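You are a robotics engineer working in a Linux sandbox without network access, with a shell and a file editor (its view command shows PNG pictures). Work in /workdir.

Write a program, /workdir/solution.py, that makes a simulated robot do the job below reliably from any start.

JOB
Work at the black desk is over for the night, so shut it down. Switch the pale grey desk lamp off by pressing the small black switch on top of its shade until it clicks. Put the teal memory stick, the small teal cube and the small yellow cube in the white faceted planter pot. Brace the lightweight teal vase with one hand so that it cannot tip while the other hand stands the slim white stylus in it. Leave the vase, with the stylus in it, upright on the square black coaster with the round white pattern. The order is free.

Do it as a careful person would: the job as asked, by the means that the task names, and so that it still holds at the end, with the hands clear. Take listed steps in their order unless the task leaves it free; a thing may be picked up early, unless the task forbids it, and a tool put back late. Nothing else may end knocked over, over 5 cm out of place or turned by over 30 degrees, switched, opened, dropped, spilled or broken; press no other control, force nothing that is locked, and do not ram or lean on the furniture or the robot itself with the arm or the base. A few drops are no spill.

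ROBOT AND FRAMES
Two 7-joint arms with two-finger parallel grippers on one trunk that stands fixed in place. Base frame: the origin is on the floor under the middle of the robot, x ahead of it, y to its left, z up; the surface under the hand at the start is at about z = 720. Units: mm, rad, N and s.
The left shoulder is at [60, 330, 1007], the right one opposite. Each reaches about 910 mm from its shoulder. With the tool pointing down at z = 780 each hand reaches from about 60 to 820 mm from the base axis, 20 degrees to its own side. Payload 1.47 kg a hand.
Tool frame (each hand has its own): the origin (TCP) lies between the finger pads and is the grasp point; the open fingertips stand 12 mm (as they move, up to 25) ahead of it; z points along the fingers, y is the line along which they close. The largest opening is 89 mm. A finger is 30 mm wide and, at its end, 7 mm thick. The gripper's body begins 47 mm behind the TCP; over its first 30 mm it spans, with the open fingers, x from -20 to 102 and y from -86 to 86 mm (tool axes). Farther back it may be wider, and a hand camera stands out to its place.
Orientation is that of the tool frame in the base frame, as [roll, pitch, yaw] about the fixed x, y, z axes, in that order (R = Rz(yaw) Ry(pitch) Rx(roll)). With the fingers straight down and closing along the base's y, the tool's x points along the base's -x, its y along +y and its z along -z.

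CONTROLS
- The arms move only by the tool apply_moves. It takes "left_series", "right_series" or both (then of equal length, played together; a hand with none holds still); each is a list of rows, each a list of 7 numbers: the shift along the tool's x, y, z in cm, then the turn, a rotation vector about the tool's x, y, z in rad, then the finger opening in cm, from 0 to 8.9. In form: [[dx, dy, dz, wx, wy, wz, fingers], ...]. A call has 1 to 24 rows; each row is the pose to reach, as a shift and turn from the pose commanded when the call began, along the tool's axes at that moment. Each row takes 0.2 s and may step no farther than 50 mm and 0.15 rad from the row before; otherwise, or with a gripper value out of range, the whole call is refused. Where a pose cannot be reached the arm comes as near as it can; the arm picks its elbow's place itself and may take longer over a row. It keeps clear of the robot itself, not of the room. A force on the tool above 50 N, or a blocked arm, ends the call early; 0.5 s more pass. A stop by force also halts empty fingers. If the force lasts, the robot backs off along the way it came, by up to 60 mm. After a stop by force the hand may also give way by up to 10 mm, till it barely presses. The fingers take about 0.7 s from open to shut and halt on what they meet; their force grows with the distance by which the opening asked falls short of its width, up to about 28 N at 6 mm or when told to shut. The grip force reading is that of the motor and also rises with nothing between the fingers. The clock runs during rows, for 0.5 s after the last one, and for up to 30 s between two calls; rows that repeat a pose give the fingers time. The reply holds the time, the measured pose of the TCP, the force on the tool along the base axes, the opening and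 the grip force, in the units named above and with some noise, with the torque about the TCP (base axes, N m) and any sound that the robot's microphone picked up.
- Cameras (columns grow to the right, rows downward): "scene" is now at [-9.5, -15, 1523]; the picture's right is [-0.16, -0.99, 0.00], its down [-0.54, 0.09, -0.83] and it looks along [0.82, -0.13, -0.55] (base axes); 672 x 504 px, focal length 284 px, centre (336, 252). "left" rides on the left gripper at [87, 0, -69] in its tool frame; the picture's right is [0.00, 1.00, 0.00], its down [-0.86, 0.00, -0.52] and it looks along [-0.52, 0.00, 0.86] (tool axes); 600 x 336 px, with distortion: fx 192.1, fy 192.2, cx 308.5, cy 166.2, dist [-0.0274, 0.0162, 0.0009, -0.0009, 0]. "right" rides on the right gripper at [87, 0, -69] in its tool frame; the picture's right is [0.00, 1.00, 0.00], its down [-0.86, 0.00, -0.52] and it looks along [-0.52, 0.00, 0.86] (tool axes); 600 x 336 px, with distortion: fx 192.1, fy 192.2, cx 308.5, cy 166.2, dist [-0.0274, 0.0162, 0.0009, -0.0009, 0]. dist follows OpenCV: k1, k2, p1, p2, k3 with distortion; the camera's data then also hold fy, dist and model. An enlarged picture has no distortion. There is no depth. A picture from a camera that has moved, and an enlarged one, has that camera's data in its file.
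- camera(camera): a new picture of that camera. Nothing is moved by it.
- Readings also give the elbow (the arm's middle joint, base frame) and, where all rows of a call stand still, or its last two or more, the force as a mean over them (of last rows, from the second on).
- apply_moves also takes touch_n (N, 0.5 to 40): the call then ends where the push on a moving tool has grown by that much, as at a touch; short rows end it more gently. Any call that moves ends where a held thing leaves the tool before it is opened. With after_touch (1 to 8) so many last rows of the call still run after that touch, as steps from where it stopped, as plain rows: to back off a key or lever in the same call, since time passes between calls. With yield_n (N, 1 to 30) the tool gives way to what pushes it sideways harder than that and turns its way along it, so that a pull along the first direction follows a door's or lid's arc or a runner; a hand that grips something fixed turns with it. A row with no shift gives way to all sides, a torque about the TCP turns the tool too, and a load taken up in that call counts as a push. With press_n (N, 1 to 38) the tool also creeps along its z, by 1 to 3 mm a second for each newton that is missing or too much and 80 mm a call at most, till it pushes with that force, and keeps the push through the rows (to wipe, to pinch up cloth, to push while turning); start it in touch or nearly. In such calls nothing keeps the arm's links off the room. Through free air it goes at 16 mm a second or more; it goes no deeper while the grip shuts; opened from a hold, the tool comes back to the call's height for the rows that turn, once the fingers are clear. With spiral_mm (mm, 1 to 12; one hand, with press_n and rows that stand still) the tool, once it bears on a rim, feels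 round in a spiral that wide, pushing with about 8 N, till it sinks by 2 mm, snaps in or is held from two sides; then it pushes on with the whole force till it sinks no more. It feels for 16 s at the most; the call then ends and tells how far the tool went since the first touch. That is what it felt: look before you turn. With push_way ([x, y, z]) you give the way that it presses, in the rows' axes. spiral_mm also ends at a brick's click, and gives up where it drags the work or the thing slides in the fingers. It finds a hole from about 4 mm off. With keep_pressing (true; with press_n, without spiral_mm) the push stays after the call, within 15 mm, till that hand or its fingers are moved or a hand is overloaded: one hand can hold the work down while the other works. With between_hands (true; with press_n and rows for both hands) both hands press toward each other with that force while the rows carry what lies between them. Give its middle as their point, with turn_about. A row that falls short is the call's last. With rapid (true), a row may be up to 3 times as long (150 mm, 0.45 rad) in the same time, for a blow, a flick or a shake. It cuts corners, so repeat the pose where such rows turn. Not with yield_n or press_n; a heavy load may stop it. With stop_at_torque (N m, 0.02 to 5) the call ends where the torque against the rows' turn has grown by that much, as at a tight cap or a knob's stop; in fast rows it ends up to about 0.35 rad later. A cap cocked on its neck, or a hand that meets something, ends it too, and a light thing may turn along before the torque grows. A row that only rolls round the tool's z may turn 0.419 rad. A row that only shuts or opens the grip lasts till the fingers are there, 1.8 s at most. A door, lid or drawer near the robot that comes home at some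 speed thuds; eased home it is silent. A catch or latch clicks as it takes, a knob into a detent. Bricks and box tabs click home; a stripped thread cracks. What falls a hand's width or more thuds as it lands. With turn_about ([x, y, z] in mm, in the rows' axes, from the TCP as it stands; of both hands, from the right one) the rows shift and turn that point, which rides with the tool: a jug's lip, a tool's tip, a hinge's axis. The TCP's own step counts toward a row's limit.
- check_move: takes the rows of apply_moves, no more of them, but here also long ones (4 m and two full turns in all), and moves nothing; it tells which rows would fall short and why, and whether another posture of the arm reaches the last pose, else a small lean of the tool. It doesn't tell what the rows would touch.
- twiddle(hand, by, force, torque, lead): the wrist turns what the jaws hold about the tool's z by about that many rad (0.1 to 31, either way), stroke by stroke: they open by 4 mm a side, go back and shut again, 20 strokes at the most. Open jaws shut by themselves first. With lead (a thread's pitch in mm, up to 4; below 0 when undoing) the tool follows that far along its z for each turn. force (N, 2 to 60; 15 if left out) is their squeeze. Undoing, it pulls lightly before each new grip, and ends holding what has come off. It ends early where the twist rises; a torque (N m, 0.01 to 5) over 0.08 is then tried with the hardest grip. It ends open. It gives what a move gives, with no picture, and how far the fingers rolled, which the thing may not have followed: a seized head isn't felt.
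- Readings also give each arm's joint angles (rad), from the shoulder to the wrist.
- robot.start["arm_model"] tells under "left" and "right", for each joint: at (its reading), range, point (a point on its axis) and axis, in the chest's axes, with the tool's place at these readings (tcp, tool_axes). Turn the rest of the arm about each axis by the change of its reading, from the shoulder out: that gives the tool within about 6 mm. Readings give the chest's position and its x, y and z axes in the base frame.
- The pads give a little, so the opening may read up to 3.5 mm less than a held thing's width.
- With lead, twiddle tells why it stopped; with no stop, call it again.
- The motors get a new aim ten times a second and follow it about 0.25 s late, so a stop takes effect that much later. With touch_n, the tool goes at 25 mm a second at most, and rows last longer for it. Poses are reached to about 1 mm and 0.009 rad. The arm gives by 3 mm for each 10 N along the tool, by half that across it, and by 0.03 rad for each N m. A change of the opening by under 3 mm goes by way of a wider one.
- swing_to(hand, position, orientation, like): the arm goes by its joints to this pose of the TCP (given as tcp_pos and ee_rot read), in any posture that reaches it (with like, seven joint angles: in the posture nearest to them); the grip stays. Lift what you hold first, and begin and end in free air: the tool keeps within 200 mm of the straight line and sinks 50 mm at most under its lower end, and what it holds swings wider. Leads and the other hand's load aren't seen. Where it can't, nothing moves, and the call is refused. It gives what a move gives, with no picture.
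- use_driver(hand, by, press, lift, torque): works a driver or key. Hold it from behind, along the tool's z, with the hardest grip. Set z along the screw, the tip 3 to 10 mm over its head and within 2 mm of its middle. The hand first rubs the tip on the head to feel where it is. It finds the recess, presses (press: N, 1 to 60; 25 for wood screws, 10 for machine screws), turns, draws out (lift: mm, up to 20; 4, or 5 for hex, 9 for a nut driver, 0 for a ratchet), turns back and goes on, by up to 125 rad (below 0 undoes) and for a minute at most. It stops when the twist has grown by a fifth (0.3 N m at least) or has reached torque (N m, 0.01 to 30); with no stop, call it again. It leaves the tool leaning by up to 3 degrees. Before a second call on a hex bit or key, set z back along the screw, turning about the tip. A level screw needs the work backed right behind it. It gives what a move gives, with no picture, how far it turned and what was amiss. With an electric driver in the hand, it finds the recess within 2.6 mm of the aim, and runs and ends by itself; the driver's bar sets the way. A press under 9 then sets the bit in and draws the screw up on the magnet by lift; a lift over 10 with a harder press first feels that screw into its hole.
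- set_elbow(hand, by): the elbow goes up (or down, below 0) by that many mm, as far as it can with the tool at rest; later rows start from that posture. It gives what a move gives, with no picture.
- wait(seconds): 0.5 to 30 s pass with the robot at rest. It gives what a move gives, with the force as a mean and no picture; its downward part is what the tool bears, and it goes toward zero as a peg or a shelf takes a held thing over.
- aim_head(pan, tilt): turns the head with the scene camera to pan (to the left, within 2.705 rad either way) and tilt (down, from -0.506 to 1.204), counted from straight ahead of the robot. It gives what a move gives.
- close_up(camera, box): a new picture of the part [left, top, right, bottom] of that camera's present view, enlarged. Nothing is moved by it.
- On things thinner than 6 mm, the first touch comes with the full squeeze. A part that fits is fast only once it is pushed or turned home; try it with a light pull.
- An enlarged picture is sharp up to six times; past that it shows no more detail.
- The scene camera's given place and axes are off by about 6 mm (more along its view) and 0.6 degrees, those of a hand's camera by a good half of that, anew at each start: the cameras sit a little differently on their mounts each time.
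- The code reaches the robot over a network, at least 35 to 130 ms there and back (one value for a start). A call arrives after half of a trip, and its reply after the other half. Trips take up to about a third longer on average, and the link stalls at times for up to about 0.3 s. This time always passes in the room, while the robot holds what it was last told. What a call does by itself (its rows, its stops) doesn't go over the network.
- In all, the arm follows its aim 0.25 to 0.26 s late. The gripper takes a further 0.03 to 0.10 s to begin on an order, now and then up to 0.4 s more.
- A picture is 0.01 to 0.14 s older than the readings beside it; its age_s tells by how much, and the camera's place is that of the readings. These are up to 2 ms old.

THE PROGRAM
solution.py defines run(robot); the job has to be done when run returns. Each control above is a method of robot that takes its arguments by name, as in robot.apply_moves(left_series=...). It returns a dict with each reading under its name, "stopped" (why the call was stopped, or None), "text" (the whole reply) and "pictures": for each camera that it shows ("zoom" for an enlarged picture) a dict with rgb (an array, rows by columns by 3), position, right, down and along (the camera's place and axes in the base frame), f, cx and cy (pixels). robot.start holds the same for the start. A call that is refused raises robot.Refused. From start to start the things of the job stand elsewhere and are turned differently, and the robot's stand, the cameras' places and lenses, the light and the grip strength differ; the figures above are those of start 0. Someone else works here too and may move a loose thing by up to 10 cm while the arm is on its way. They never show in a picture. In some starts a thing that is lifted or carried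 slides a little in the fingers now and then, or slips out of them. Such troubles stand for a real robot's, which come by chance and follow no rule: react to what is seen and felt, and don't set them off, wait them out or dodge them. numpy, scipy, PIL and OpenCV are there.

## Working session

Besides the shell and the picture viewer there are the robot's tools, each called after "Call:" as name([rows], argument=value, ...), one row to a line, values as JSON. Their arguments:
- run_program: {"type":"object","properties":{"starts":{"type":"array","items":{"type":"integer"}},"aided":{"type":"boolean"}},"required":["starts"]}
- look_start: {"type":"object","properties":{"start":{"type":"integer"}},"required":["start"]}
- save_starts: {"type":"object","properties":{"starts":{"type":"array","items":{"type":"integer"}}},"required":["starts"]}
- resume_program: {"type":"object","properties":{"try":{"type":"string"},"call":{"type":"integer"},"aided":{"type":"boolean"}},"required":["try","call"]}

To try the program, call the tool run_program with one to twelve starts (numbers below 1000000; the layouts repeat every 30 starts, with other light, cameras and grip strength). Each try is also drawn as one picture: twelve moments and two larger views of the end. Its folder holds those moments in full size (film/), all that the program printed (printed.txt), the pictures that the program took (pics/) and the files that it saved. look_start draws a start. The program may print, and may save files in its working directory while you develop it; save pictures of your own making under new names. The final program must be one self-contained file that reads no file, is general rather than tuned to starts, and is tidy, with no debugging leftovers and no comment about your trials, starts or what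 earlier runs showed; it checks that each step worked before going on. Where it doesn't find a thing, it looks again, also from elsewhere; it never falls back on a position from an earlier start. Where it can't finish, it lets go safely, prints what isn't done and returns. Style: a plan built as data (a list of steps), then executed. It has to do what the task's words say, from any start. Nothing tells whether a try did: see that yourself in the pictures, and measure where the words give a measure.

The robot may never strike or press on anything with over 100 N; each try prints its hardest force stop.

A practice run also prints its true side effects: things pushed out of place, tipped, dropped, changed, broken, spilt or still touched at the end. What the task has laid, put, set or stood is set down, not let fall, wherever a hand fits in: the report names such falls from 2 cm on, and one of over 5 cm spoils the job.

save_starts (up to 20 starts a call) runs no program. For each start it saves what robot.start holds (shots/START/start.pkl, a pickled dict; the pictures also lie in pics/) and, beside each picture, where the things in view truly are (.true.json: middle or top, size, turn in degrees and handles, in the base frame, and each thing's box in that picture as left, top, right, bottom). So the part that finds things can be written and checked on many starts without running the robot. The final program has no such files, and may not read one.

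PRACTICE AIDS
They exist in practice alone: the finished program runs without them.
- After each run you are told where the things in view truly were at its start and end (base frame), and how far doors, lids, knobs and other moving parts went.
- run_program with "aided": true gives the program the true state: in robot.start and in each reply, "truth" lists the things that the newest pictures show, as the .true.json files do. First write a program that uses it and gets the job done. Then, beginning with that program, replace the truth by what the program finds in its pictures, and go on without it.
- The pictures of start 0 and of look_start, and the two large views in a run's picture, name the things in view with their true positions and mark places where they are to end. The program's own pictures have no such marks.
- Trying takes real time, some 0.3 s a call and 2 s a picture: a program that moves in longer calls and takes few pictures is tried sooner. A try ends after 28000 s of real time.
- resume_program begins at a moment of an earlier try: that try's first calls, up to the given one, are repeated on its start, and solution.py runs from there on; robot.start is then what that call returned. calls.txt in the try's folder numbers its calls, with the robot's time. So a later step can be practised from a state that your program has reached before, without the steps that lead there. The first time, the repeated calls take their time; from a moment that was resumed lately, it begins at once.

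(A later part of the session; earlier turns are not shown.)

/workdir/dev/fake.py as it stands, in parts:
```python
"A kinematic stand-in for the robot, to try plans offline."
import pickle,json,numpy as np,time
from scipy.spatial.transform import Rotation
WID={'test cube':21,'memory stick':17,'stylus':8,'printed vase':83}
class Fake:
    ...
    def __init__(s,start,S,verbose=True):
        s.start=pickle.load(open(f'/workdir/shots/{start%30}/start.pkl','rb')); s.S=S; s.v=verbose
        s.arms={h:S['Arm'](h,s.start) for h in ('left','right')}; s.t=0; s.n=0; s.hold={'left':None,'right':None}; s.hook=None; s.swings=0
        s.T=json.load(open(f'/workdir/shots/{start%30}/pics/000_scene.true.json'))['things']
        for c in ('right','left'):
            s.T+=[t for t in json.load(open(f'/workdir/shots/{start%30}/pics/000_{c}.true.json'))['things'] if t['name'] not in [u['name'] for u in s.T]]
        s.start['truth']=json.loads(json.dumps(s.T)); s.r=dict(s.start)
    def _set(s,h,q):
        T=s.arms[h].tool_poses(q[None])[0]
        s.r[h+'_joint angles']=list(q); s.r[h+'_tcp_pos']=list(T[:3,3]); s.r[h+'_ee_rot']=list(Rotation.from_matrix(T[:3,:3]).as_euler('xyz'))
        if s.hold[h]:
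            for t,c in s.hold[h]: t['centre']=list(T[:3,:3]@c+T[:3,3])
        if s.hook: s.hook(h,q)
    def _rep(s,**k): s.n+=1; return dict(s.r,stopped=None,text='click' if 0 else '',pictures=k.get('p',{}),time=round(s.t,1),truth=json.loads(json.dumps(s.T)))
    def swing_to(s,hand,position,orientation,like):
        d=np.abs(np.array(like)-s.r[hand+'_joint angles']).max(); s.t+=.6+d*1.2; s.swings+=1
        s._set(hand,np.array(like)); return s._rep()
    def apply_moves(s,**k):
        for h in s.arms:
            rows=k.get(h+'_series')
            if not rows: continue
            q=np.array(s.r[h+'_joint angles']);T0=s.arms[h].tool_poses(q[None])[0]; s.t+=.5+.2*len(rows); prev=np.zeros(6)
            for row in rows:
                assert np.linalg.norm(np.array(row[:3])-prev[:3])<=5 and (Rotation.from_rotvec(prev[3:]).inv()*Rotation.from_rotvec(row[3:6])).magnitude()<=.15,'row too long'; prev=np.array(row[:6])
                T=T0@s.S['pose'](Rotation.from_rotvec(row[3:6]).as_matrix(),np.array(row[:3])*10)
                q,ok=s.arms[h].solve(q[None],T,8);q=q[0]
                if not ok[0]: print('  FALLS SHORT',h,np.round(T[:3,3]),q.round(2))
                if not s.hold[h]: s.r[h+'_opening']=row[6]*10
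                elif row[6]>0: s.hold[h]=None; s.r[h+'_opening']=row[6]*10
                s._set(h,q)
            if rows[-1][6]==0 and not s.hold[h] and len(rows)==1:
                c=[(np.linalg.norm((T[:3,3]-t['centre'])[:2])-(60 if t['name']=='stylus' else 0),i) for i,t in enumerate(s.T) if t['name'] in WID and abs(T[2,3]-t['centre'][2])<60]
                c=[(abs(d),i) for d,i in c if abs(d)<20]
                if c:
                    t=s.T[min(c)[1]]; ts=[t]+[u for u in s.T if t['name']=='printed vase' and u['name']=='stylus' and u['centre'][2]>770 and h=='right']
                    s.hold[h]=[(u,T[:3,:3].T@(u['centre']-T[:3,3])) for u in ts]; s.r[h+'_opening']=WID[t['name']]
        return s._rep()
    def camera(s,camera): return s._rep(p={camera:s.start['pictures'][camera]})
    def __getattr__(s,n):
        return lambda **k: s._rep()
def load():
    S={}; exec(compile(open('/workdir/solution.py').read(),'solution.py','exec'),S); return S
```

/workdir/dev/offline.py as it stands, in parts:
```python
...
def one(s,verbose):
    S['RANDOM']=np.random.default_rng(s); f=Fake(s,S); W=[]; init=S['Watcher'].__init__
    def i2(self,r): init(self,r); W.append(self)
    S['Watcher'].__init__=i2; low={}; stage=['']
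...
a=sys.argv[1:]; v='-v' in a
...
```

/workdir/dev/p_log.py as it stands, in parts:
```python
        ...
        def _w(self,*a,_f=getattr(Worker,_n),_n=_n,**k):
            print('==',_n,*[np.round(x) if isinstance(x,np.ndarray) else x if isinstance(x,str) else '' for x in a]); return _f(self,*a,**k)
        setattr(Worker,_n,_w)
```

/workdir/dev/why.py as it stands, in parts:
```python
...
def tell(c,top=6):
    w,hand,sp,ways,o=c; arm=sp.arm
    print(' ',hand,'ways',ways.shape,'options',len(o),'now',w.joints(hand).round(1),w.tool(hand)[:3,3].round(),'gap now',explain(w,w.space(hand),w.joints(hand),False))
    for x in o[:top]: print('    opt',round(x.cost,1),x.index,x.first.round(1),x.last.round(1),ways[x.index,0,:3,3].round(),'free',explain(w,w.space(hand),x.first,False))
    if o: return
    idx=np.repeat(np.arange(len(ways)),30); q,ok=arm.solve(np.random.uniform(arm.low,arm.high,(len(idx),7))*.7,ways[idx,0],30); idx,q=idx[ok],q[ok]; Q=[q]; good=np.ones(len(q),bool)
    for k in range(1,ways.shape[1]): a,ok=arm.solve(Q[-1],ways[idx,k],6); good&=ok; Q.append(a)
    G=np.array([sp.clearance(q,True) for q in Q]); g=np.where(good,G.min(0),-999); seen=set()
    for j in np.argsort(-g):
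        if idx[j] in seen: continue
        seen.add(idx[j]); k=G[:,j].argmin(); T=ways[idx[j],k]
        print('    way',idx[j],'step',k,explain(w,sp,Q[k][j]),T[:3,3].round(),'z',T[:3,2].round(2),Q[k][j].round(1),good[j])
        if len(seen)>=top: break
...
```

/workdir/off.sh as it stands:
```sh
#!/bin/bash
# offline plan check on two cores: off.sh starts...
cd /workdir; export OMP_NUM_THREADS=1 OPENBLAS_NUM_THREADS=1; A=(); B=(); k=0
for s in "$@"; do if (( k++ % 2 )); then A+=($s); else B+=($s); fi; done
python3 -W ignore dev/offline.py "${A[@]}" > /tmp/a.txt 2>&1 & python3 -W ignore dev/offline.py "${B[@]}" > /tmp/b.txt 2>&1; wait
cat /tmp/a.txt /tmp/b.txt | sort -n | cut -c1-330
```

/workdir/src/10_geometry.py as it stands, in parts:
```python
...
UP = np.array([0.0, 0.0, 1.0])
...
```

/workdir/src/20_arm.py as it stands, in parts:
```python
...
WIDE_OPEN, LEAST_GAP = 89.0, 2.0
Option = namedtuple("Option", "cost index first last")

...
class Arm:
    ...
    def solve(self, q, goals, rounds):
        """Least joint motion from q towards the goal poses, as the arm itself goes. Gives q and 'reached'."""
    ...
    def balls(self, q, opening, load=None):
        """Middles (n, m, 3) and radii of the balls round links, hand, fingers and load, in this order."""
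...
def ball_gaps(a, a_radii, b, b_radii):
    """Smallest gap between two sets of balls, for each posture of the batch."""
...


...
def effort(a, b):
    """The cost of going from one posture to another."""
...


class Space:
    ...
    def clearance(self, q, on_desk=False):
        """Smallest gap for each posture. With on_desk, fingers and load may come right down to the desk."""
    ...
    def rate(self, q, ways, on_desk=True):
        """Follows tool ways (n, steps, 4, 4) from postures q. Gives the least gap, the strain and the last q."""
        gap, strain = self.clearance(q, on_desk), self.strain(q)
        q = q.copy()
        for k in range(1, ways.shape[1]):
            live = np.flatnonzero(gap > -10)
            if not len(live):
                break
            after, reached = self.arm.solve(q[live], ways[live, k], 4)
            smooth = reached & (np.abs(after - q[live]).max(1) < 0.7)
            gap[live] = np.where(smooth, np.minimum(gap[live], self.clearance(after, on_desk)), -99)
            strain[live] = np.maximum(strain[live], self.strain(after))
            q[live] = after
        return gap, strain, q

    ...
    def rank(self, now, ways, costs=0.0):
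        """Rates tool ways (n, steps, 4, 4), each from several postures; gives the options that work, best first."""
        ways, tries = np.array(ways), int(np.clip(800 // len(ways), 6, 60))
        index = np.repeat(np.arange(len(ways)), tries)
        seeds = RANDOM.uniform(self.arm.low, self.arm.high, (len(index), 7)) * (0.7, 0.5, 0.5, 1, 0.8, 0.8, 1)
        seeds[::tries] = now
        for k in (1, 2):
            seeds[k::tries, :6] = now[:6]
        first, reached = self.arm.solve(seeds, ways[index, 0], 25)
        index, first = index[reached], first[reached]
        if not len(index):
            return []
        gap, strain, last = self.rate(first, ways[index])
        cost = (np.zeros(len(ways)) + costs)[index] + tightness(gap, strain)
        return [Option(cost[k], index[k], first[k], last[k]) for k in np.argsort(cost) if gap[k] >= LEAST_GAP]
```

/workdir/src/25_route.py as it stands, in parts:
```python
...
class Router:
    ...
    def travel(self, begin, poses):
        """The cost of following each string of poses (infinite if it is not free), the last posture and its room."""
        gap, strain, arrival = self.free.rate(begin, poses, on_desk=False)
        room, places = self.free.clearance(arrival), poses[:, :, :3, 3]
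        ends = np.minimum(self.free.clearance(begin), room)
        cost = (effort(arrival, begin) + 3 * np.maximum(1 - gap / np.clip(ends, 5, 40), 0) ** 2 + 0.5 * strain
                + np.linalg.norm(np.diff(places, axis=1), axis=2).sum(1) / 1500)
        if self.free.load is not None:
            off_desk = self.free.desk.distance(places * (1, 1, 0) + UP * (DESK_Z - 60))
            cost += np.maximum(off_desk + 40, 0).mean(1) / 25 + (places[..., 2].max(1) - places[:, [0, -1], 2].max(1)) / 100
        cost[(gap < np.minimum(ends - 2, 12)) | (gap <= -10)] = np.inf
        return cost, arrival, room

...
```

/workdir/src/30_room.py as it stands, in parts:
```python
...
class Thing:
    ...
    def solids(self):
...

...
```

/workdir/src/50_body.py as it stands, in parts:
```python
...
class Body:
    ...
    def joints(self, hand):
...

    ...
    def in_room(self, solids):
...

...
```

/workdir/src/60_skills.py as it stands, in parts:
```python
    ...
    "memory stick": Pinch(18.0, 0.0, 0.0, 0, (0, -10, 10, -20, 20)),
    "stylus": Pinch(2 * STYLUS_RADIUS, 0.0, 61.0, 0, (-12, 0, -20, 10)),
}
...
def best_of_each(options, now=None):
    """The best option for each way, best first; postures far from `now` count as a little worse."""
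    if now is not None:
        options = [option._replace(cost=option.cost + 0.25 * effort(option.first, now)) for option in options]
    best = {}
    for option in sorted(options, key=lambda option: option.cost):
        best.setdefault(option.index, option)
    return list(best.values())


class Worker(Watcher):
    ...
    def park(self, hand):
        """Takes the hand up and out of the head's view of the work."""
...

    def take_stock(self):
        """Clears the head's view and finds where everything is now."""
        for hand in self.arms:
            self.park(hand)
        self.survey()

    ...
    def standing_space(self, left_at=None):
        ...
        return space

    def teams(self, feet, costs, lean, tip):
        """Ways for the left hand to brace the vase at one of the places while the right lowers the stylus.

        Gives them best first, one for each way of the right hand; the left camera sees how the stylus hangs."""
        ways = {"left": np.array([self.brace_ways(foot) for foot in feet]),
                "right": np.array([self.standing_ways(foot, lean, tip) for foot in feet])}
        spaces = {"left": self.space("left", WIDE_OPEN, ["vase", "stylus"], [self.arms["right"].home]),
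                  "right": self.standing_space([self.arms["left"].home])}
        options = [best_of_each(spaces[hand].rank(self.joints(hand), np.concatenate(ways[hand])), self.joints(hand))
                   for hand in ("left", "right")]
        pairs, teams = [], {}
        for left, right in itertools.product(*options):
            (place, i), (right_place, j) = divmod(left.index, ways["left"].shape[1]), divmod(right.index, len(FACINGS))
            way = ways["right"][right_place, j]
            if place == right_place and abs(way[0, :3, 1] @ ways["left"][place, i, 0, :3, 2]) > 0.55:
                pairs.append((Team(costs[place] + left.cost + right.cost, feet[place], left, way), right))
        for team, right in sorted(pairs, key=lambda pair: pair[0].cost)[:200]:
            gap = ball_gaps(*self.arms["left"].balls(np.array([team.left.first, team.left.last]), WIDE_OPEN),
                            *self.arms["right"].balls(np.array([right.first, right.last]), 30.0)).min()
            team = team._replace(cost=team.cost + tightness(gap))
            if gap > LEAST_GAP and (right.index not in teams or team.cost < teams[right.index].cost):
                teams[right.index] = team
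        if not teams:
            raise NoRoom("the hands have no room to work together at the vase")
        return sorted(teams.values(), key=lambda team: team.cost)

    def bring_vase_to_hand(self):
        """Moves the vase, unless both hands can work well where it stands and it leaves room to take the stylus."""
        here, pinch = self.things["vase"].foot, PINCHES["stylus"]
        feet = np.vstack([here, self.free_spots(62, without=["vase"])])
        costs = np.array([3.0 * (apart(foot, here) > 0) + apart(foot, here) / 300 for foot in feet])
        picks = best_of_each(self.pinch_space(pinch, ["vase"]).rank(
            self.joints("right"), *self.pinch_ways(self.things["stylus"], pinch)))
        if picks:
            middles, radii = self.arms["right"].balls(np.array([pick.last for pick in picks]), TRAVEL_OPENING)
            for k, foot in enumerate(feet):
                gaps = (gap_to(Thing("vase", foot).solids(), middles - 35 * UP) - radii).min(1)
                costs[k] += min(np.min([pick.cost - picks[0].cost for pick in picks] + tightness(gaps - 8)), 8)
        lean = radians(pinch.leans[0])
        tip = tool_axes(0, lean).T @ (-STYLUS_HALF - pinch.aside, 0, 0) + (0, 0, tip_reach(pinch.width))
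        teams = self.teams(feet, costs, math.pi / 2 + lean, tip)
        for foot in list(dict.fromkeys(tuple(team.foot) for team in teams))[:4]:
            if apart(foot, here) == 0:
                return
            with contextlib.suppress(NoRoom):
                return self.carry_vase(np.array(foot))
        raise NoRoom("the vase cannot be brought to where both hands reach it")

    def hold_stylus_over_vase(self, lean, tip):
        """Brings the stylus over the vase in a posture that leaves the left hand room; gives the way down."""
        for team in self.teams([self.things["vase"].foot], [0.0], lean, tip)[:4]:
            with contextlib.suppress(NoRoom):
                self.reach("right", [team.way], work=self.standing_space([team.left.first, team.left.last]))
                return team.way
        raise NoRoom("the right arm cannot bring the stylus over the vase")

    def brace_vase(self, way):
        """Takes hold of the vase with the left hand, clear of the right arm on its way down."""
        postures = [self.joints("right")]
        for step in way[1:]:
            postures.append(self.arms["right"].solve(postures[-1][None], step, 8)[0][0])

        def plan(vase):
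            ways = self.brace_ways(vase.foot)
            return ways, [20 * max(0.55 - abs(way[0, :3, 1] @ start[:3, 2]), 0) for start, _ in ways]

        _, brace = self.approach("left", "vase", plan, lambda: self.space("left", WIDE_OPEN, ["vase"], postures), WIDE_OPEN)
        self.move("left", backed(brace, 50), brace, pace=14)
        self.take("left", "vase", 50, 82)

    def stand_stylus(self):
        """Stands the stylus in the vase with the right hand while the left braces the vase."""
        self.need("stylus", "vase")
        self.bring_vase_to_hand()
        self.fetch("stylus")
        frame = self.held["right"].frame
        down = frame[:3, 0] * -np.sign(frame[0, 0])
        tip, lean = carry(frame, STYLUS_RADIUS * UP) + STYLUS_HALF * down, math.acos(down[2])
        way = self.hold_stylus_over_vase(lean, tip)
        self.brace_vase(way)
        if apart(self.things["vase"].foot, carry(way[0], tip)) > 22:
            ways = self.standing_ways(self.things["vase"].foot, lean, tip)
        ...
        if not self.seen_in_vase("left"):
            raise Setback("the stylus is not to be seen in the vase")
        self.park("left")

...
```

```bash
kill -- -$(cat /tmp/bash_jobs.1000/bfe35f6fba1c/pid); cd /workdir && python3 - <<'E'
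p='dev/fake.py'; s=open(p).read()
s=s.replace("s.r[h+'_opening']=WID[t['name']]","""s.r[h+'_opening']=WID[t['name']]
                    if t['name']=='printed vase': s.r[h+'_opening']=83 if T[2,3]<800 else 68
                    if t['name']=='memory stick' and abs(np.cos(np.radians(t['yaw']))*T[0,1]+np.sin(np.radians(t['yaw']))*T[1,1])>.7: s.r[h+'_opening']=53
                    s.ax[h]=[T[:3,:3].T@[np.cos(np.radians(u['yaw'])),np.sin(np.radians(u['yaw'])),0] for u in ts]""")
s=s.replace("for t,c in s.hold[h]: t['centre']=list(T[:3,:3]@c+T[:3,3])","""for (t,c),a in zip(s.hold[h],s.ax[h]):
                t['centre']=list(T[:3,:3]@c+T[:3,3]); a=T[:3,:3]@a; t['yaw']=np.degrees(np.arctan2(a[1],a[0]))""")
s=s.replace("s.swings=0\n","s.swings=0; s.ax={}; s.rng=np.random.default_rng(start); s.trouble=start>=30; s.moves=2; s.slips=1\n")
s=s.replace("""        return s._rep()
    def camera""","""            if s.trouble and len(rows)>8:
                if s.hold[h] and s.slips and s.hold[h][0][0]['name']!='printed vase' and s.rng.random()<.12 and not 'touch_n' in k:
                    t=s.hold[h][0][0]; s.hold[h]=None; s.r[h+'_opening']=0; s.slips-=1; t['centre'][2]=724; s.shove(t,60,'slip'); return dict(s._rep(),stopped='the held thing left the tool')
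                near=[t for t in s.T if t['name'] in (*WID,'coaster','printed planter') and 50<np.linalg.norm(T[:3,3]-t['centre'])<150 and s.loose(t)]
                if near and s.moves and s.rng.random()<.25 and not 'touch_n' in k: s.moves-=1; s.shove(near[s.rng.integers(len(near))],100,'move')
        return s._rep()
    def loose(s,t):
        return all(t is not u for h in s.hold.values() for u,_ in h or []) and all(u is t or np.hypot(*np.subtract(u['centre'],t['centre'])[:2])>25 for u in s.T)
    def shove(s,t,by,what):
        S=s.S; w=s.worker; name={'printed vase':'vase','printed planter':'planter','test cube':'teal cube'}.get(t['name'],t['name']); r={'vase':50,'planter':48,'coaster':60,'stylus':10}.get(name,25)
        others=w.in_room(S['FURNITURE'].values())+[x for u in s.T if u is not t for n in [{'printed vase':'vase','printed planter':'planter','test cube':'teal cube'}.get(u['name'],u['name'])] if n in S['KINDS'] for x in S['Thing'](n,S['at_height'](u['centre'],720),np.radians(u['yaw'])).solids()]
        for _ in range(200):
            c=np.array(t['centre'])+S['heading'](s.rng.uniform(0,7))*s.rng.uniform(.4,1)*by; P=np.array([S['at_height'](c,725)+k*S['heading'](np.radians(t['yaw']))*(name=='stylus') for k in (-83,-40,0,40,83)])
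            L=S['carry'](np.linalg.inv(w.desk_frame),P)
            if S['gap_to'](others,P).min()>r+8 and L[:,:2].min()>r*.7 and L[:,0].max()<430 and L[:,1].max()<500:
                print(what,name,np.round(t['centre'][:2]),np.round(c[:2])); t['centre']=list(c); return
    def camera""")
open(p,'w').write(s)
p='dev/offline.py'; s=open(p).read()
s=s.replace("W.append(self)","W.append(self); f.worker=self")
open(p,'w').write(s)
p='dev/why.py'; s=open(p).read()
s=s.replace("W.append(self)","W.append(self); f.worker=self")
open(p,'w').write(s)
E
./off.sh 0 1 4 6 13 17 18 20 21 23 25 26 29 11
```

```text
0 ok sim 161 cpu 34 calls 104 swings 0 {'gap': 15.0, 'lead': 13.0, 'strain': 0.4} short 0 [] []
1 ok sim 185 cpu 39 calls 118 swings 0 {'gap': 11.8, 'lead': -0.9, 'strain': 0.2} short 0 ['[ 320. -235.  720.]'] []
4 ok sim 182 cpu 32 calls 116 swings 0 {'gap': 17.1, 'lead': -24.2, 'strain': 0.1} short 0 ['[ 335. -115.  720.]'] []
6 ok sim 184 cpu 32 calls 116 swings 0 {'gap': 18.1, 'lead': 47.4, 'strain': 0.5} short 0 ['[440. -10. 720.]'] []
11 ok sim 150 cpu 21 calls 101 swings 0 {'gap': 10.3, 'lead': -17.8, 'strain': 0.6} short 0 [] []
13 ok sim 172 cpu 28 calls 114 swings 0 {'gap': 7.9, 'lead': -12.1, 'strain': 0.2} short 0 ['[355.  95. 720.]'] []
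17 ok sim 191 cpu 30 calls 126 swings 0 {'gap': -4.3, 'lead': -11.1, 'strain': 0.1} short 0 ['', '[405.  95. 720.]'] []
18 ok sim 159 cpu 25 calls 111 swings 0 {'gap': -8.1, 'lead': -10.9, 'strain': 0.1} short 0 [] ['Setback: the left arm finds no free way.']
20 ok sim 173 cpu 27 calls 116 swings 0 {'gap': -4.4, 'lead': -11.4, 'strain': 0.0} short 0 [''] ['Setback: the right arm cannot bring the stylus over the vase.']
21 ok sim 181 cpu 23 calls 118 swings 2 {'gap': 19.1, 'lead': 27.2, 'strain': 0.1} short 0 ['[ 405. -110.  720.]'] []
23 ok sim 180 cpu 27 calls 115 swings 0 {'gap': 9.1, 'lead': -16.8, 'strain': 0.3} short 0 ['[320.  95. 720.]'] []
25 ok sim 184 cpu 27 calls 117 swings 0 {'gap': 9.8, 'lead': 1.9, 'strain': 0.1} short 0 ['[ 390. -270.  720.]'] []
26 ok sim 170 cpu 26 calls 113 swings 0 {'gap': 12.1, 'lead': -14.7, 'strain': 0.2} short 0 ['[ 320. -110.  720.]'] []
29 ok sim 154 cpu 29 calls 102 swings 0 {'gap': -18.2, 'lead': -24.1, 'strain': 0.1} short 0 [] []
```

```bash
cd /workdir; export OMP_NUM_THREADS=1; (python3 -W ignore dev/why.py -4 18 > /tmp/a.txt 2>&1 &  python3 -W ignore dev/why.py -6 20 > /tmp/b.txt 2>&1; wait); cat /tmp/a.txt /tmp/b.txt | cut -c1-200; grep -A25 "== pick stylus" /tmp/off18.txt | cut -c1-170 | head -60
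```

```text
18 KeyError('stop') ['Setback: the left arm finds no free way.']
  right ways (18, 4, 4, 4) options 36 now [ 0.8  0.4  0.   2.2 -1.2  1.5  2.7] [ 477. -220.  877.] gap now (9, 'other', -1)
    opt 0.0 6 [ 0.1  0.1  0.6  2.3 -1.3  1.6  2.3] [ 0.1  0.5  0.6  2.3 -1.4  1.7  2.7] [ 499. -259. 1017.] free (42, 'other', -1)
    opt 0.0 6 [ 0.6  0.   0.1  2.3 -1.3  1.6  2.3] [ 0.6  0.4  0.1  2.3 -1.3  1.5  2.7] [ 499. -259. 1017.] free (58, 'other', -1)
    opt 0.0 6 [ 0.6  0.   0.1  2.3 -1.3  1.6  2.3] [ 0.6  0.4  0.1  2.3 -1.3  1.5  2.7] [ 499. -259. 1017.] free (58, 'other', -1)
    opt 0.0 6 [ 2.1  0.2 -1.4  2.3 -1.2  1.4  2.3] [ 1.6  0.7 -1.   2.3 -1.   1.   2.5] [ 499. -259. 1017.] free (34, 'other', -1)
    opt 0.0 6 [ 0.9  0.  -0.2  2.3 -1.3  1.6  2.3] [ 0.9  0.4 -0.2  2.3 -1.3  1.4  2.7] [ 499. -259. 1017.] free (56, 'other', -1)
    opt 0.0 6 [-1.  -0.5  1.6  2.3 -1.   1.1  2.2] [-1.4 -0.8  2.   2.3 -0.9  0.9  2.4] [ 499. -259. 1017.] free (-12, 'other', -1)
  right ways (1, 4, 4, 4) options 6 now [ 0.8  0.4  0.   2.2 -1.2  1.5  2.7] [ 477. -220.  877.] gap now (9, 'other', -1)
    opt 6.9 0 [ 0.6  0.   0.1  2.3 -1.3  1.6  2.3] [ 0.6  0.4  0.1  2.3 -1.3  1.5  2.7] [ 499. -259. 1017.] free (58, 'other', -1)
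    opt 6.9 0 [ 0.5  0.   0.2  2.3 -1.3  1.6  2.3] [ 0.5  0.4  0.2  2.3 -1.4  1.5  2.7] [ 499. -259. 1017.] free (58, 'other', -1)
    opt 6.9 0 [ 0.   0.1  0.7  2.3 -1.3  1.6  2.3] [ 0.1  0.5  0.6  2.3 -1.5  1.7  2.7] [ 499. -259. 1017.] free (40, 'other', -1)
    opt 6.9 0 [-0.1  0.1  0.8  2.3 -1.3  1.6  2.4] [ 0.   0.5  0.7  2.3 -1.5  1.8  2.7] [ 499. -259. 1017.] free (31, 'other', -1)
    opt 6.9 0 [-0.2  0.1  1.   2.3 -1.3  1.6  2.4] [-0.1  0.6  0.9  2.3 -1.5  1.8  2.7] [ 499. -259. 1017.] free (18, 'other', -1)
    opt 6.9 0 [-0.3  0.1  1.   2.3 -1.3  1.6  2.4] [-0.1  0.6  0.9  2.3 -1.5  1.9  2.7] [ 499. -259. 1017.] free (15, 'other', -1)
  left ways (14, 2, 4, 4) options 6 now [ 1.4  1.  -0.2  1.4 -1.5  1.1  2.3] [ 434. -278.  828.] gap now (9, 'other', -1)
    opt 5.4 12 [ 1.5  1.  -0.3  1.4 -1.4  1.1  2.3] [ 1.4  1.1 -0.3  1.2 -1.4  1.   2.3] [ 434. -278.  828.] free (18, 'other', -1)
    opt 5.5 13 [ 1.6  1.2 -0.4  1.3 -1.4  1.2  2.4] [ 1.4  1.3 -0.4  1.1 -1.5  1.1  2.4] [ 432. -278.  815.] free (18, 'vase', 8)
    opt 5.5 13 [ 1.6  1.2 -0.5  1.3 -1.4  1.1  2.4] [ 1.5  1.3 -0.5  1.1 -1.4  1.   2.4] [ 432. -278.  815.] free (18, 'vase', 8)
    opt 5.5 13 [ 1.7  1.2 -0.6  1.3 -1.2  1.   2.4] [ 1.6  1.3 -0.7  1.1 -1.2  1.   2.4] [ 432. -278.  815.] free (10, 'trunk', 3)
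    opt 5.5 13 [ 1.8  1.3 -0.7  1.3 -1.2  1.   2.4] [ 1.6  1.3 -0.7  1.1 -1.2  0.9  2.3] [ 432. -278.  815.] free (5, 'trunk', 3)
    opt 10.2 13 [0.6 2.  1.6 1.4 2.7 2.  1.6] [0.6 2.  1.7 1.2 2.8 1.8 1.7] [ 432. -278.  815.] free (3, 'desk', 4)
  left ways (108, 1, 4, 4) options 362 now [ 1.4  1.  -0.2  1.4 -1.5  1.1  2.3] [ 434. -278.  828.] gap now (9, 'other', -1)
    opt 0.0 76 [-2.1 -0.7  0.4  1.5  0.4  2.2  0.2] [-2.1 -0.7  0.4  1.5  0.4  2.2  0.2] [ 200.  500. 1280.] free (99, 'desk', 8)
    opt 0.0 55 [-1.6 -0.6  0.3  1.6  0.2  2.1  1.9] [-1.6 -0.6  0.3  1.6  0.2  2.1  1.9] [ 200.  500. 1280.] free (90, 'trunk', 4)
    opt 0.0 74 [ 1.3 -1.2 -0.   1.9 -1.1  2.6  1.5] [ 1.3 -1.2 -0.   1.9 -1.1  2.6  1.5] [ 200.  500. 1280.] free (48, 'self', -1)
    opt 0.0 74 [ 1.4 -1.2 -0.   1.9 -1.1  2.6  1.5] [ 1.4 -1.2 -0.   1.9 -1.1  2.6  1.5] [ 200.  500. 1280.] free (46, 'self', -1)
    opt 0.0 74 [ 1.4 -1.2 -0.   1.9 -1.1  2.6  1.5] [ 1.4 -1.2 -0.   1.9 -1.1  2.6  1.5] [ 200.  500. 1280.] free (46, 'self', -1)
    opt 0.0 73 [ 1.1 -1.  -0.4  1.5 -0.6  2.5  1.4] [ 1.1 -1.  -0.4  1.5 -0.6  2.5  1.4] [ 200.  500. 1280.] free (63, 'self', -1)
20 KeyError('stop') ['Setback: the right arm cannot bring the stylus over the vase.']
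  left ways (280, 2, 4, 4) options 142 now [ 1.5 -0.9 -0.6  1.7 -0.5  2.2 -2.3] [ 327.  330. 1230.] gap now (95, 'self', -1)
    opt 0.0 11 [ 1.   1.   0.4  1.7 -2.3  1.4  2.6] [ 1.   1.1  0.3  1.4 -2.4  1.3  2.5] [ 404. -282.  815.] free (-57, 'other', -1)
    opt 0.0 10 [ 1.7  0.9 -0.5  1.7 -1.7  0.7  2.6] [ 1.5  1.1 -0.5  1.4 -1.7  0.7  2.6] [ 405. -283.  828.] free (-27, 'other', -1)
    opt 0.0 234 [ 0.6  0.8  0.7  2.1 -2.3  1.4  2.5] [ 0.6  0.9  0.7  1.8 -2.4  1.3  2.4] [ 388. -209.  828.] free (-62, 'other', -1)
    opt 0.0 136 [ 0.7  0.9  0.8  2.  -2.3  1.6  2.4] [ 0.7  1.   0.8  1.8 -2.4  1.5  2.4] [ 318. -244.  828.] free (-32, 'other', -1)
    opt 0.0 72 [ 1.5 -1.6 -2.   2.7 -0.5  0.6 -1.6] [ 1.8 -1.6 -2.1  2.7 -0.6  0.4 -1.6] [333. 120. 828.] free (37, 'mouse', 7)
    opt 0.0 178 [ 1.5  0.7 -0.2  1.9 -1.9  1.   2.7] [ 1.4  0.8 -0.2  1.7 -1.9  0.9  2.6] [ 353. -244.  828.] free (-44, 'other', -1)
  right ways (360, 4, 4, 4) options 235 now [ 0.9 -0.2 -0.3  2.9  0.1  0.6 -2.5] [ 259. -152.  783.] gap now (44, 'planter', 8)
    opt 0.0 332 [ 1.2  0.1 -0.3  2.7  1.3 -1.2 -0.3] [ 1.2  0.7 -0.3  2.6  1.2 -1.2  0.3] [ 472. -227. 1017.] free (79, 'vase', 8)
    opt 0.0 314 [ 1.3  0.1 -0.5  2.8  1.2 -1.2 -0.3] [ 1.2  0.7 -0.4  2.7  1.1 -1.2  0.4] [ 472. -262. 1017.] free (54, 'vase', 8)
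    opt 0.0 312 [-0.9 -0.6  1.5  2.3 -0.9  1.1  2.1] [-1.3 -0.8  2.   2.3 -0.8  0.9  2.4] [ 483. -249. 1017.] free (70, 'vase', 8)
    opt 0.0 312 [ 0.9  0.  -0.2  2.3 -1.2  1.6  2.4] [ 0.9  0.4 -0.2  2.3 -1.2  1.4  2.7] [ 483. -249. 1017.] free (70, 'vase', 8)
    opt 0.0 294 [ 0.9  0.   0.1  2.3 -1.2  1.7  2.4] [ 0.8  0.4  0.   2.3 -1.2  1.6  2.7] [ 448. -214. 1017.] free (99, 'desk', 8)
    opt 0.0 294 [ 0.8  0.   0.1  2.3 -1.2  1.7  2.4] [ 0.8  0.4  0.1  2.3 -1.2  1.6  2.7] [ 448. -214. 1017.] free (99, 'desk', 8)
  right ways (8, 4, 4, 4) options 66 now [ 0.9 -0.2 -0.3  2.9  0.1  0.6 -2.5] [ 259. -152.  783.] gap now (44, 'planter', 8)
    opt 0.0 0 [-0.6 -0.7  1.2  2.7 -2.3 -0.7  0. ] [-0.8 -0.5  1.5  2.7 -2.3 -0.5 -0. ] [ 233. -150.  821.] free (42, 'self', -1)
    opt 1.3 0 [ 1.7 -0.9 -0.9  3.  -1.1  1.  -1.4] [ 1.7 -0.6 -1.1  3.  -1.2  0.7 -1.3] [ 233. -150.  821.] free (44, 'things on the bench', 4)
    opt 1.4 1 [ 1.7 -0.8 -1.1  2.9 -0.9  0.9 -1.7] [ 1.7 -0.6 -1.2  2.9 -0.9  0.7 -1.7] [ 254. -152.  820.] free (46, 'things on the bench', 4)
    opt 1.4 1 [ 1.7 -0.8 -1.1  2.9 -0.9  0.9 -1.7] [ 1.7 -0.6 -1.2  2.9 -0.9  0.7 -1.7] [ 254. -152.  820.] free (48, 'things on the bench', 4)
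    opt 1.5 0 [ 1.7 -0.1 -0.6  2.6  2.7 -0.6  1.6] [ 1.7  0.1 -0.7  2.6  2.8 -0.4  1.4] [ 233. -150.  821.] free (61, 'trunk', 8)
    opt 1.8 0 [ 1.3 -0.7 -0.6  3.  -0.8  0.7 -1.6] [ 1.3 -0.4 -0.6  3.  -1.   0.5 -1.5] [ 233. -150.  821.] free (56, 'self', -1)
  left ways (14, 2, 4, 4) options 38 now [ 1.5 -0.9 -0.6  1.7 -0.5  2.2 -2.3] [ 327.  330. 1230.] gap now (95, 'self', -1)
    opt 0.0 10 [ 1.3  0.8  0.   1.7 -2.   1.   2.5] [ 1.2  1.   0.   1.4 -2.   0.9  2.5] [ 405. -283.  828.] free (-43, 'other', -1)
    opt 0.0 10 [ 1.3  0.8  0.   1.7 -2.   1.   2.5] [ 1.2  1.  -0.   1.4 -2.   0.9  2.5] [ 405. -283.  828.] free (-42, 'other', -1)
    opt 0.0 11 [ 1.1  1.   0.3  1.7 -2.2  1.4  2.6] [ 1.   1.1  0.3  1.4 -2.3  1.2  2.5] [ 404. -282.  815.] free (-57, 'other', -1)
    opt 0.0 10 [ 1.3  0.8  0.   1.7 -2.   1.   2.5] [ 1.2  1.  -0.   1.4 -2.   0.9  2.5] [ 405. -283.  828.] free (-42, 'other', -1)
    opt 0.0 10 [ 1.6  0.9 -0.5  1.7 -1.8  0.8  2.6] [ 1.5  1.1 -0.5  1.4 -1.8  0.7  2.6] [ 405. -283.  828.] free (-28, 'other', -1)
    opt 0.0 8 [ 0.7  0.7  0.5  1.9 -2.7  1.   2.6] [ 0.7  0.9  0.4  1.6 -2.7  0.9  2.5] [ 419. -260.  828.] free (-67, 'other', -1)
  right ways (18, 4, 4, 4) options 13 now [ 0.9 -0.2 -0.3  2.9  0.1  0.6 -2.5] [ 259. -152.  783.] gap now (44, 'planter', 8)
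    opt 2.6 3 [ 0.4  0.9  0.1  1.3 -1.   2.5  2.4] [ 0.4  1.2  0.1  1.2 -0.9  2.4  2.6] [ 488. -291. 1008.] free (27, 'vase', 8)
    opt 2.8 3 [ 0.7  0.9 -0.3  1.3 -0.9  2.4  2.3] [ 0.6  1.2 -0.2  1.2 -0.7  2.3  2.5] [ 488. -291. 1008.] free (27, 'vase', 8)
    opt 2.8 3 [ 0.7  0.9 -0.3  1.3 -0.8  2.4  2.3] [ 0.7  1.2 -0.3  1.2 -0.7  2.3  2.5] [ 488. -291. 1008.] free (27, 'vase', 8)
    opt 2.9 3 [ 0.8  0.9 -0.5  1.4 -0.8  2.3  2.2] [ 0.7  1.2 -0.4  1.2 -0.6  2.2  2.4] [ 488. -291. 1008.] free (27, 'vase', 8)
    opt 3.3 3 [ 0.9  1.  -0.6  1.4 -0.7  2.2  2.2] [ 0.8  1.3 -0.5  1.2 -0.5  2.2  2.3] [ 488. -291. 1008.] free (27, 'laptop', 6)
    opt 3.4 3 [ 0.9  1.  -0.6  1.4 -0.7  2.2  2.2] [ 0.8  1.3 -0.5  1.2 -0.5  2.2  2.3] [ 488. -291. 1008.] free (27, 'laptop', 6)
  right ways (1, 4, 4, 4) options 0 now [ 0.9 -0.2 -0.3  2.9  0.1  0.6 -2.5] [ 259. -152.  783.] gap now (44, 'planter', 8)
    way 0 step 2 (-16, 'other', -1) [ 502. -265.  857.] z [-0.49 -0.85  0.17] [ 0.3  1.4  0.5  0.9 -1.2  2.6  2.6] True
== pick stylus 
  [56] t=82.4 (2+0s) apply r5 [395.0, -194.1, 821.2] F=[-0.2, 0.1, -0.4] w=27.0 q=[1.0, 0.0, -0.5, 2.5, -0.2, 0.8, -0.6]  
  [57] camera right pic 14
  [58] t=83.7 (0+0s) apply r4 [390.8, -205.6, 763.5] F=[-0.2, 0.1, -0.4] w=27.0 q=[0.9, 0.2, -0.5, 2.5, -0.1, 0.6, -0.7]  
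  [59] t=85.8 (0+0s) apply r8 [389.7, -208.7, 745.9] F=[-0.2, 0.1, -0.4] w=27.0 q=[0.9, 0.2, -0.5, 2.6, -0.1, 0.5, -0.7]  
  [60] t=86.5 (0+0s) apply r1 [389.7, -208.7, 745.9] F=[-0.2, 0.1, -0.4] w=8 q=[0.9, 0.2, -0.5, 2.6, -0.1, 0.5, -0.7]  
  [61] t=87.8 (0+0s) apply r4 [389.7, -208.7, 782.9] F=[-0.2, 0.1, -0.4] w=8 q=[1.0, 0.1, -0.5, 2.5, -0.2, 0.7, -0.7]  
  [62] t=92.7 (1+0s) apply r22 [499.3, -259.5, 1017.3] F=[-0.2, 0.1, -0.4] w=8 q=[0.8, 0.0, -0.0, 2.3, -1.3, 1.6, 2.3]  
== brace_vase [[[ 0.000e+00 -1.000e+00  0.000e+00  4.990e+02]
  [-0.000e+00 -1.000e+00 -1.000e+00 -2.590e+02]
  [ 1.000e+00  0.000e+00 -0.000e+00  1.017e+03]
  [ 0.000e+00  0.000e+00  0.000e+00  1.000e+00]]

 [[ 0.000e+00 -1.000e+00  0.000e+00  4.990e+02]
  [-0.000e+00 -1.000e+00 -1.000e+00 -2.590e+02]
  [ 1.000e+00  0.000e+00 -0.000e+00  9.420e+02]
  [ 0.000e+00  0.000e+00  0.000e+00  1.000e+00]]

 [[ 0.000e+00 -1.000e+00  0.000e+00  4.850e+02]
  [-0.000e+00 -1.000e+00 -1.000e+00 -2.340e+02]
  [ 1.000e+00  0.000e+00 -0.000e+00  8.780e+02]
  [ 0.000e+00  0.000e+00  0.000e+00  1.000e+00]]

 [[ 0.000e+00 -1.000e+00  0.000e+00  4.990e+02]
  [-0.000e+00 -1.000e+00 -1.000e+00 -2.590e+02]
  [ 1.000e+00  0.000e+00 -0.000e+00  8.720e+02]
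```

```bash
cd /workdir && python3 - <<'E'
def sub(p,*pairs):
    s=open(p).read()
    for a,b in pairs:
        assert a in s,(p,a)
        s=s.replace(a,b)
    open(p,'w').write(s)
sub('src/20_arm.py',
('"cost index first last"','"cost index postures"'),
('Gives the least gap, the strain and the last q.','Gives the least gap, the strain and the postures.'),
('''        q = q.copy()
        for k''','''        postures = np.repeat(q[:, None], ways.shape[1], axis=1)
        for k'''),
('''            after, reached = self.arm.solve(q[live], ways[live, k], 4)
            smooth = reached & (np.abs(after - q[live]).max(1) < 0.7)''','''            before = postures[live, k - 1]
            after, reached = self.arm.solve(before, ways[live, k], 4)
            smooth = reached & (np.abs(after - before).max(1) < 0.7)'''),
('''            q[live] = after
        return gap, strain, q''','''            postures[live, k:] = after[:, None]
        return gap, strain, postures'''),
('gap, strain, last = self.rate','gap, strain, postures = self.rate'),
('Option(cost[k], index[k], first[k], last[k])','Option(cost[k], index[k], postures[k])'))
sub('src/25_route.py',
('option.first','option.postures[0]'),
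('''        gap, strain, arrival = self.free.rate(begin, poses, on_desk=False)
        room, places = self.free.clearance(arrival), poses[:, :, :3, 3]''','''        gap, strain, postures = self.free.rate(begin, poses, on_desk=False)
        arrival, places = postures[:, -1], poses[:, :, :3, 3]
        room = self.free.clearance(arrival)'''))
sub('src/60_skills.py',
('effort(option.first, now)','effort(option.postures[0], now)'),
('(-12, 0, -20, 10)','(-12, 0, -20)'),
('''            gap = ball_gaps(*self.arms["left"].balls(np.array([team.left.first, team.left.last]), WIDE_OPEN),
                            *self.arms["right"].balls(np.array([right.first, right.last]), 30.0)).min()''','''            gap = ball_gaps(*self.arms["left"].balls(team.left.postures[[0, 1, 1, 1]], WIDE_OPEN),
                            *self.arms["right"].balls(right.postures, 30.0)).min()'''),
('pick.last for pick','pick.postures[2] for pick'),
('middles - 35 * UP','middles'),
('self.standing_space([team.left.first, team.left.last])','self.standing_space(team.left.postures)'),
('''        postures = [self.joints("right")]
        for step in way[1:]:
            postures.append(self.arms["right"].solve(postures[-1][None], step, 8)[0][0])
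''','''        postures = self.standing_space().rate(self.joints("right")[None], np.array([way]))[2][0]
'''),
('''        for hand in self.arms:
            self.park(hand)
        self.survey()''','''        self.park_left()
        self.park("right")
        self.survey()'''),
('''    def take_stock''','''    def park_left(self):
        try:
            self.park("left")
        except NoRoom:
            self.park("right")
            self.park("left")

    def take_stock'''),
('''in the vase")
        self.park("left")''','''in the vase")
        self.park_left()'''))
sub('dev/why.py',('x.first.round(1),x.last.round(1)','x.postures[0].round(1),x.postures[-1].round(1)'),('x.first,False','x.postures[0],False'))
sub('dev/p_log.py',("np.round(x) if isinstance(x,np.ndarray) else","np.round(x) if isinstance(x,np.ndarray) and x.ndim==1 else"))
E
./build.sh dev/p_log.py dev/p_truth.py; ./off.sh 18 20 6 2
```

```text
1394 solution.py
2 ok sim 151 cpu 25 calls 101 swings 0 {'gap': 11.8, 'lead': -12.7, 'strain': 0.0} short 0 [] []
6 ok sim 181 cpu 26 calls 115 swings 0 {'gap': 14.2, 'lead': 20.5, 'strain': 0.3} short 0 ['[475. -10. 720.]'] []
18 ok sim 182 cpu 25 calls 116 swings 0 {'gap': 10.9, 'lead': 30.5, 'strain': 0.0} short 0 ['[355.  45. 720.]'] []
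20 ok sim 189 cpu 25 calls 118 swings 0 {'gap': -2.0, 'lead': 28.5, 'strain': 0.4} short 0 ['[355.  45. 720.]'] []
```

```bash
cd /workdir && cp solution.py /tmp/sol_off.py && sed -i "s#open('/workdir/solution.py')#open(os.environ.get('SOL','/workdir/solution.py'))#; s#^import pickle,json#import os,pickle,json#" dev/fake.py && (SOL=/tmp/sol_off.py OMP_NUM_THREADS=1 nohup python3 -W ignore dev/offline.py $(seq 0 59) > /tmp/all.txt 2>&1 &) ; (sleep 200; top -b -n1 | head -15 > /tmp/top.txt) > /dev/null 2>&1 &
```

```text
(no output)
```

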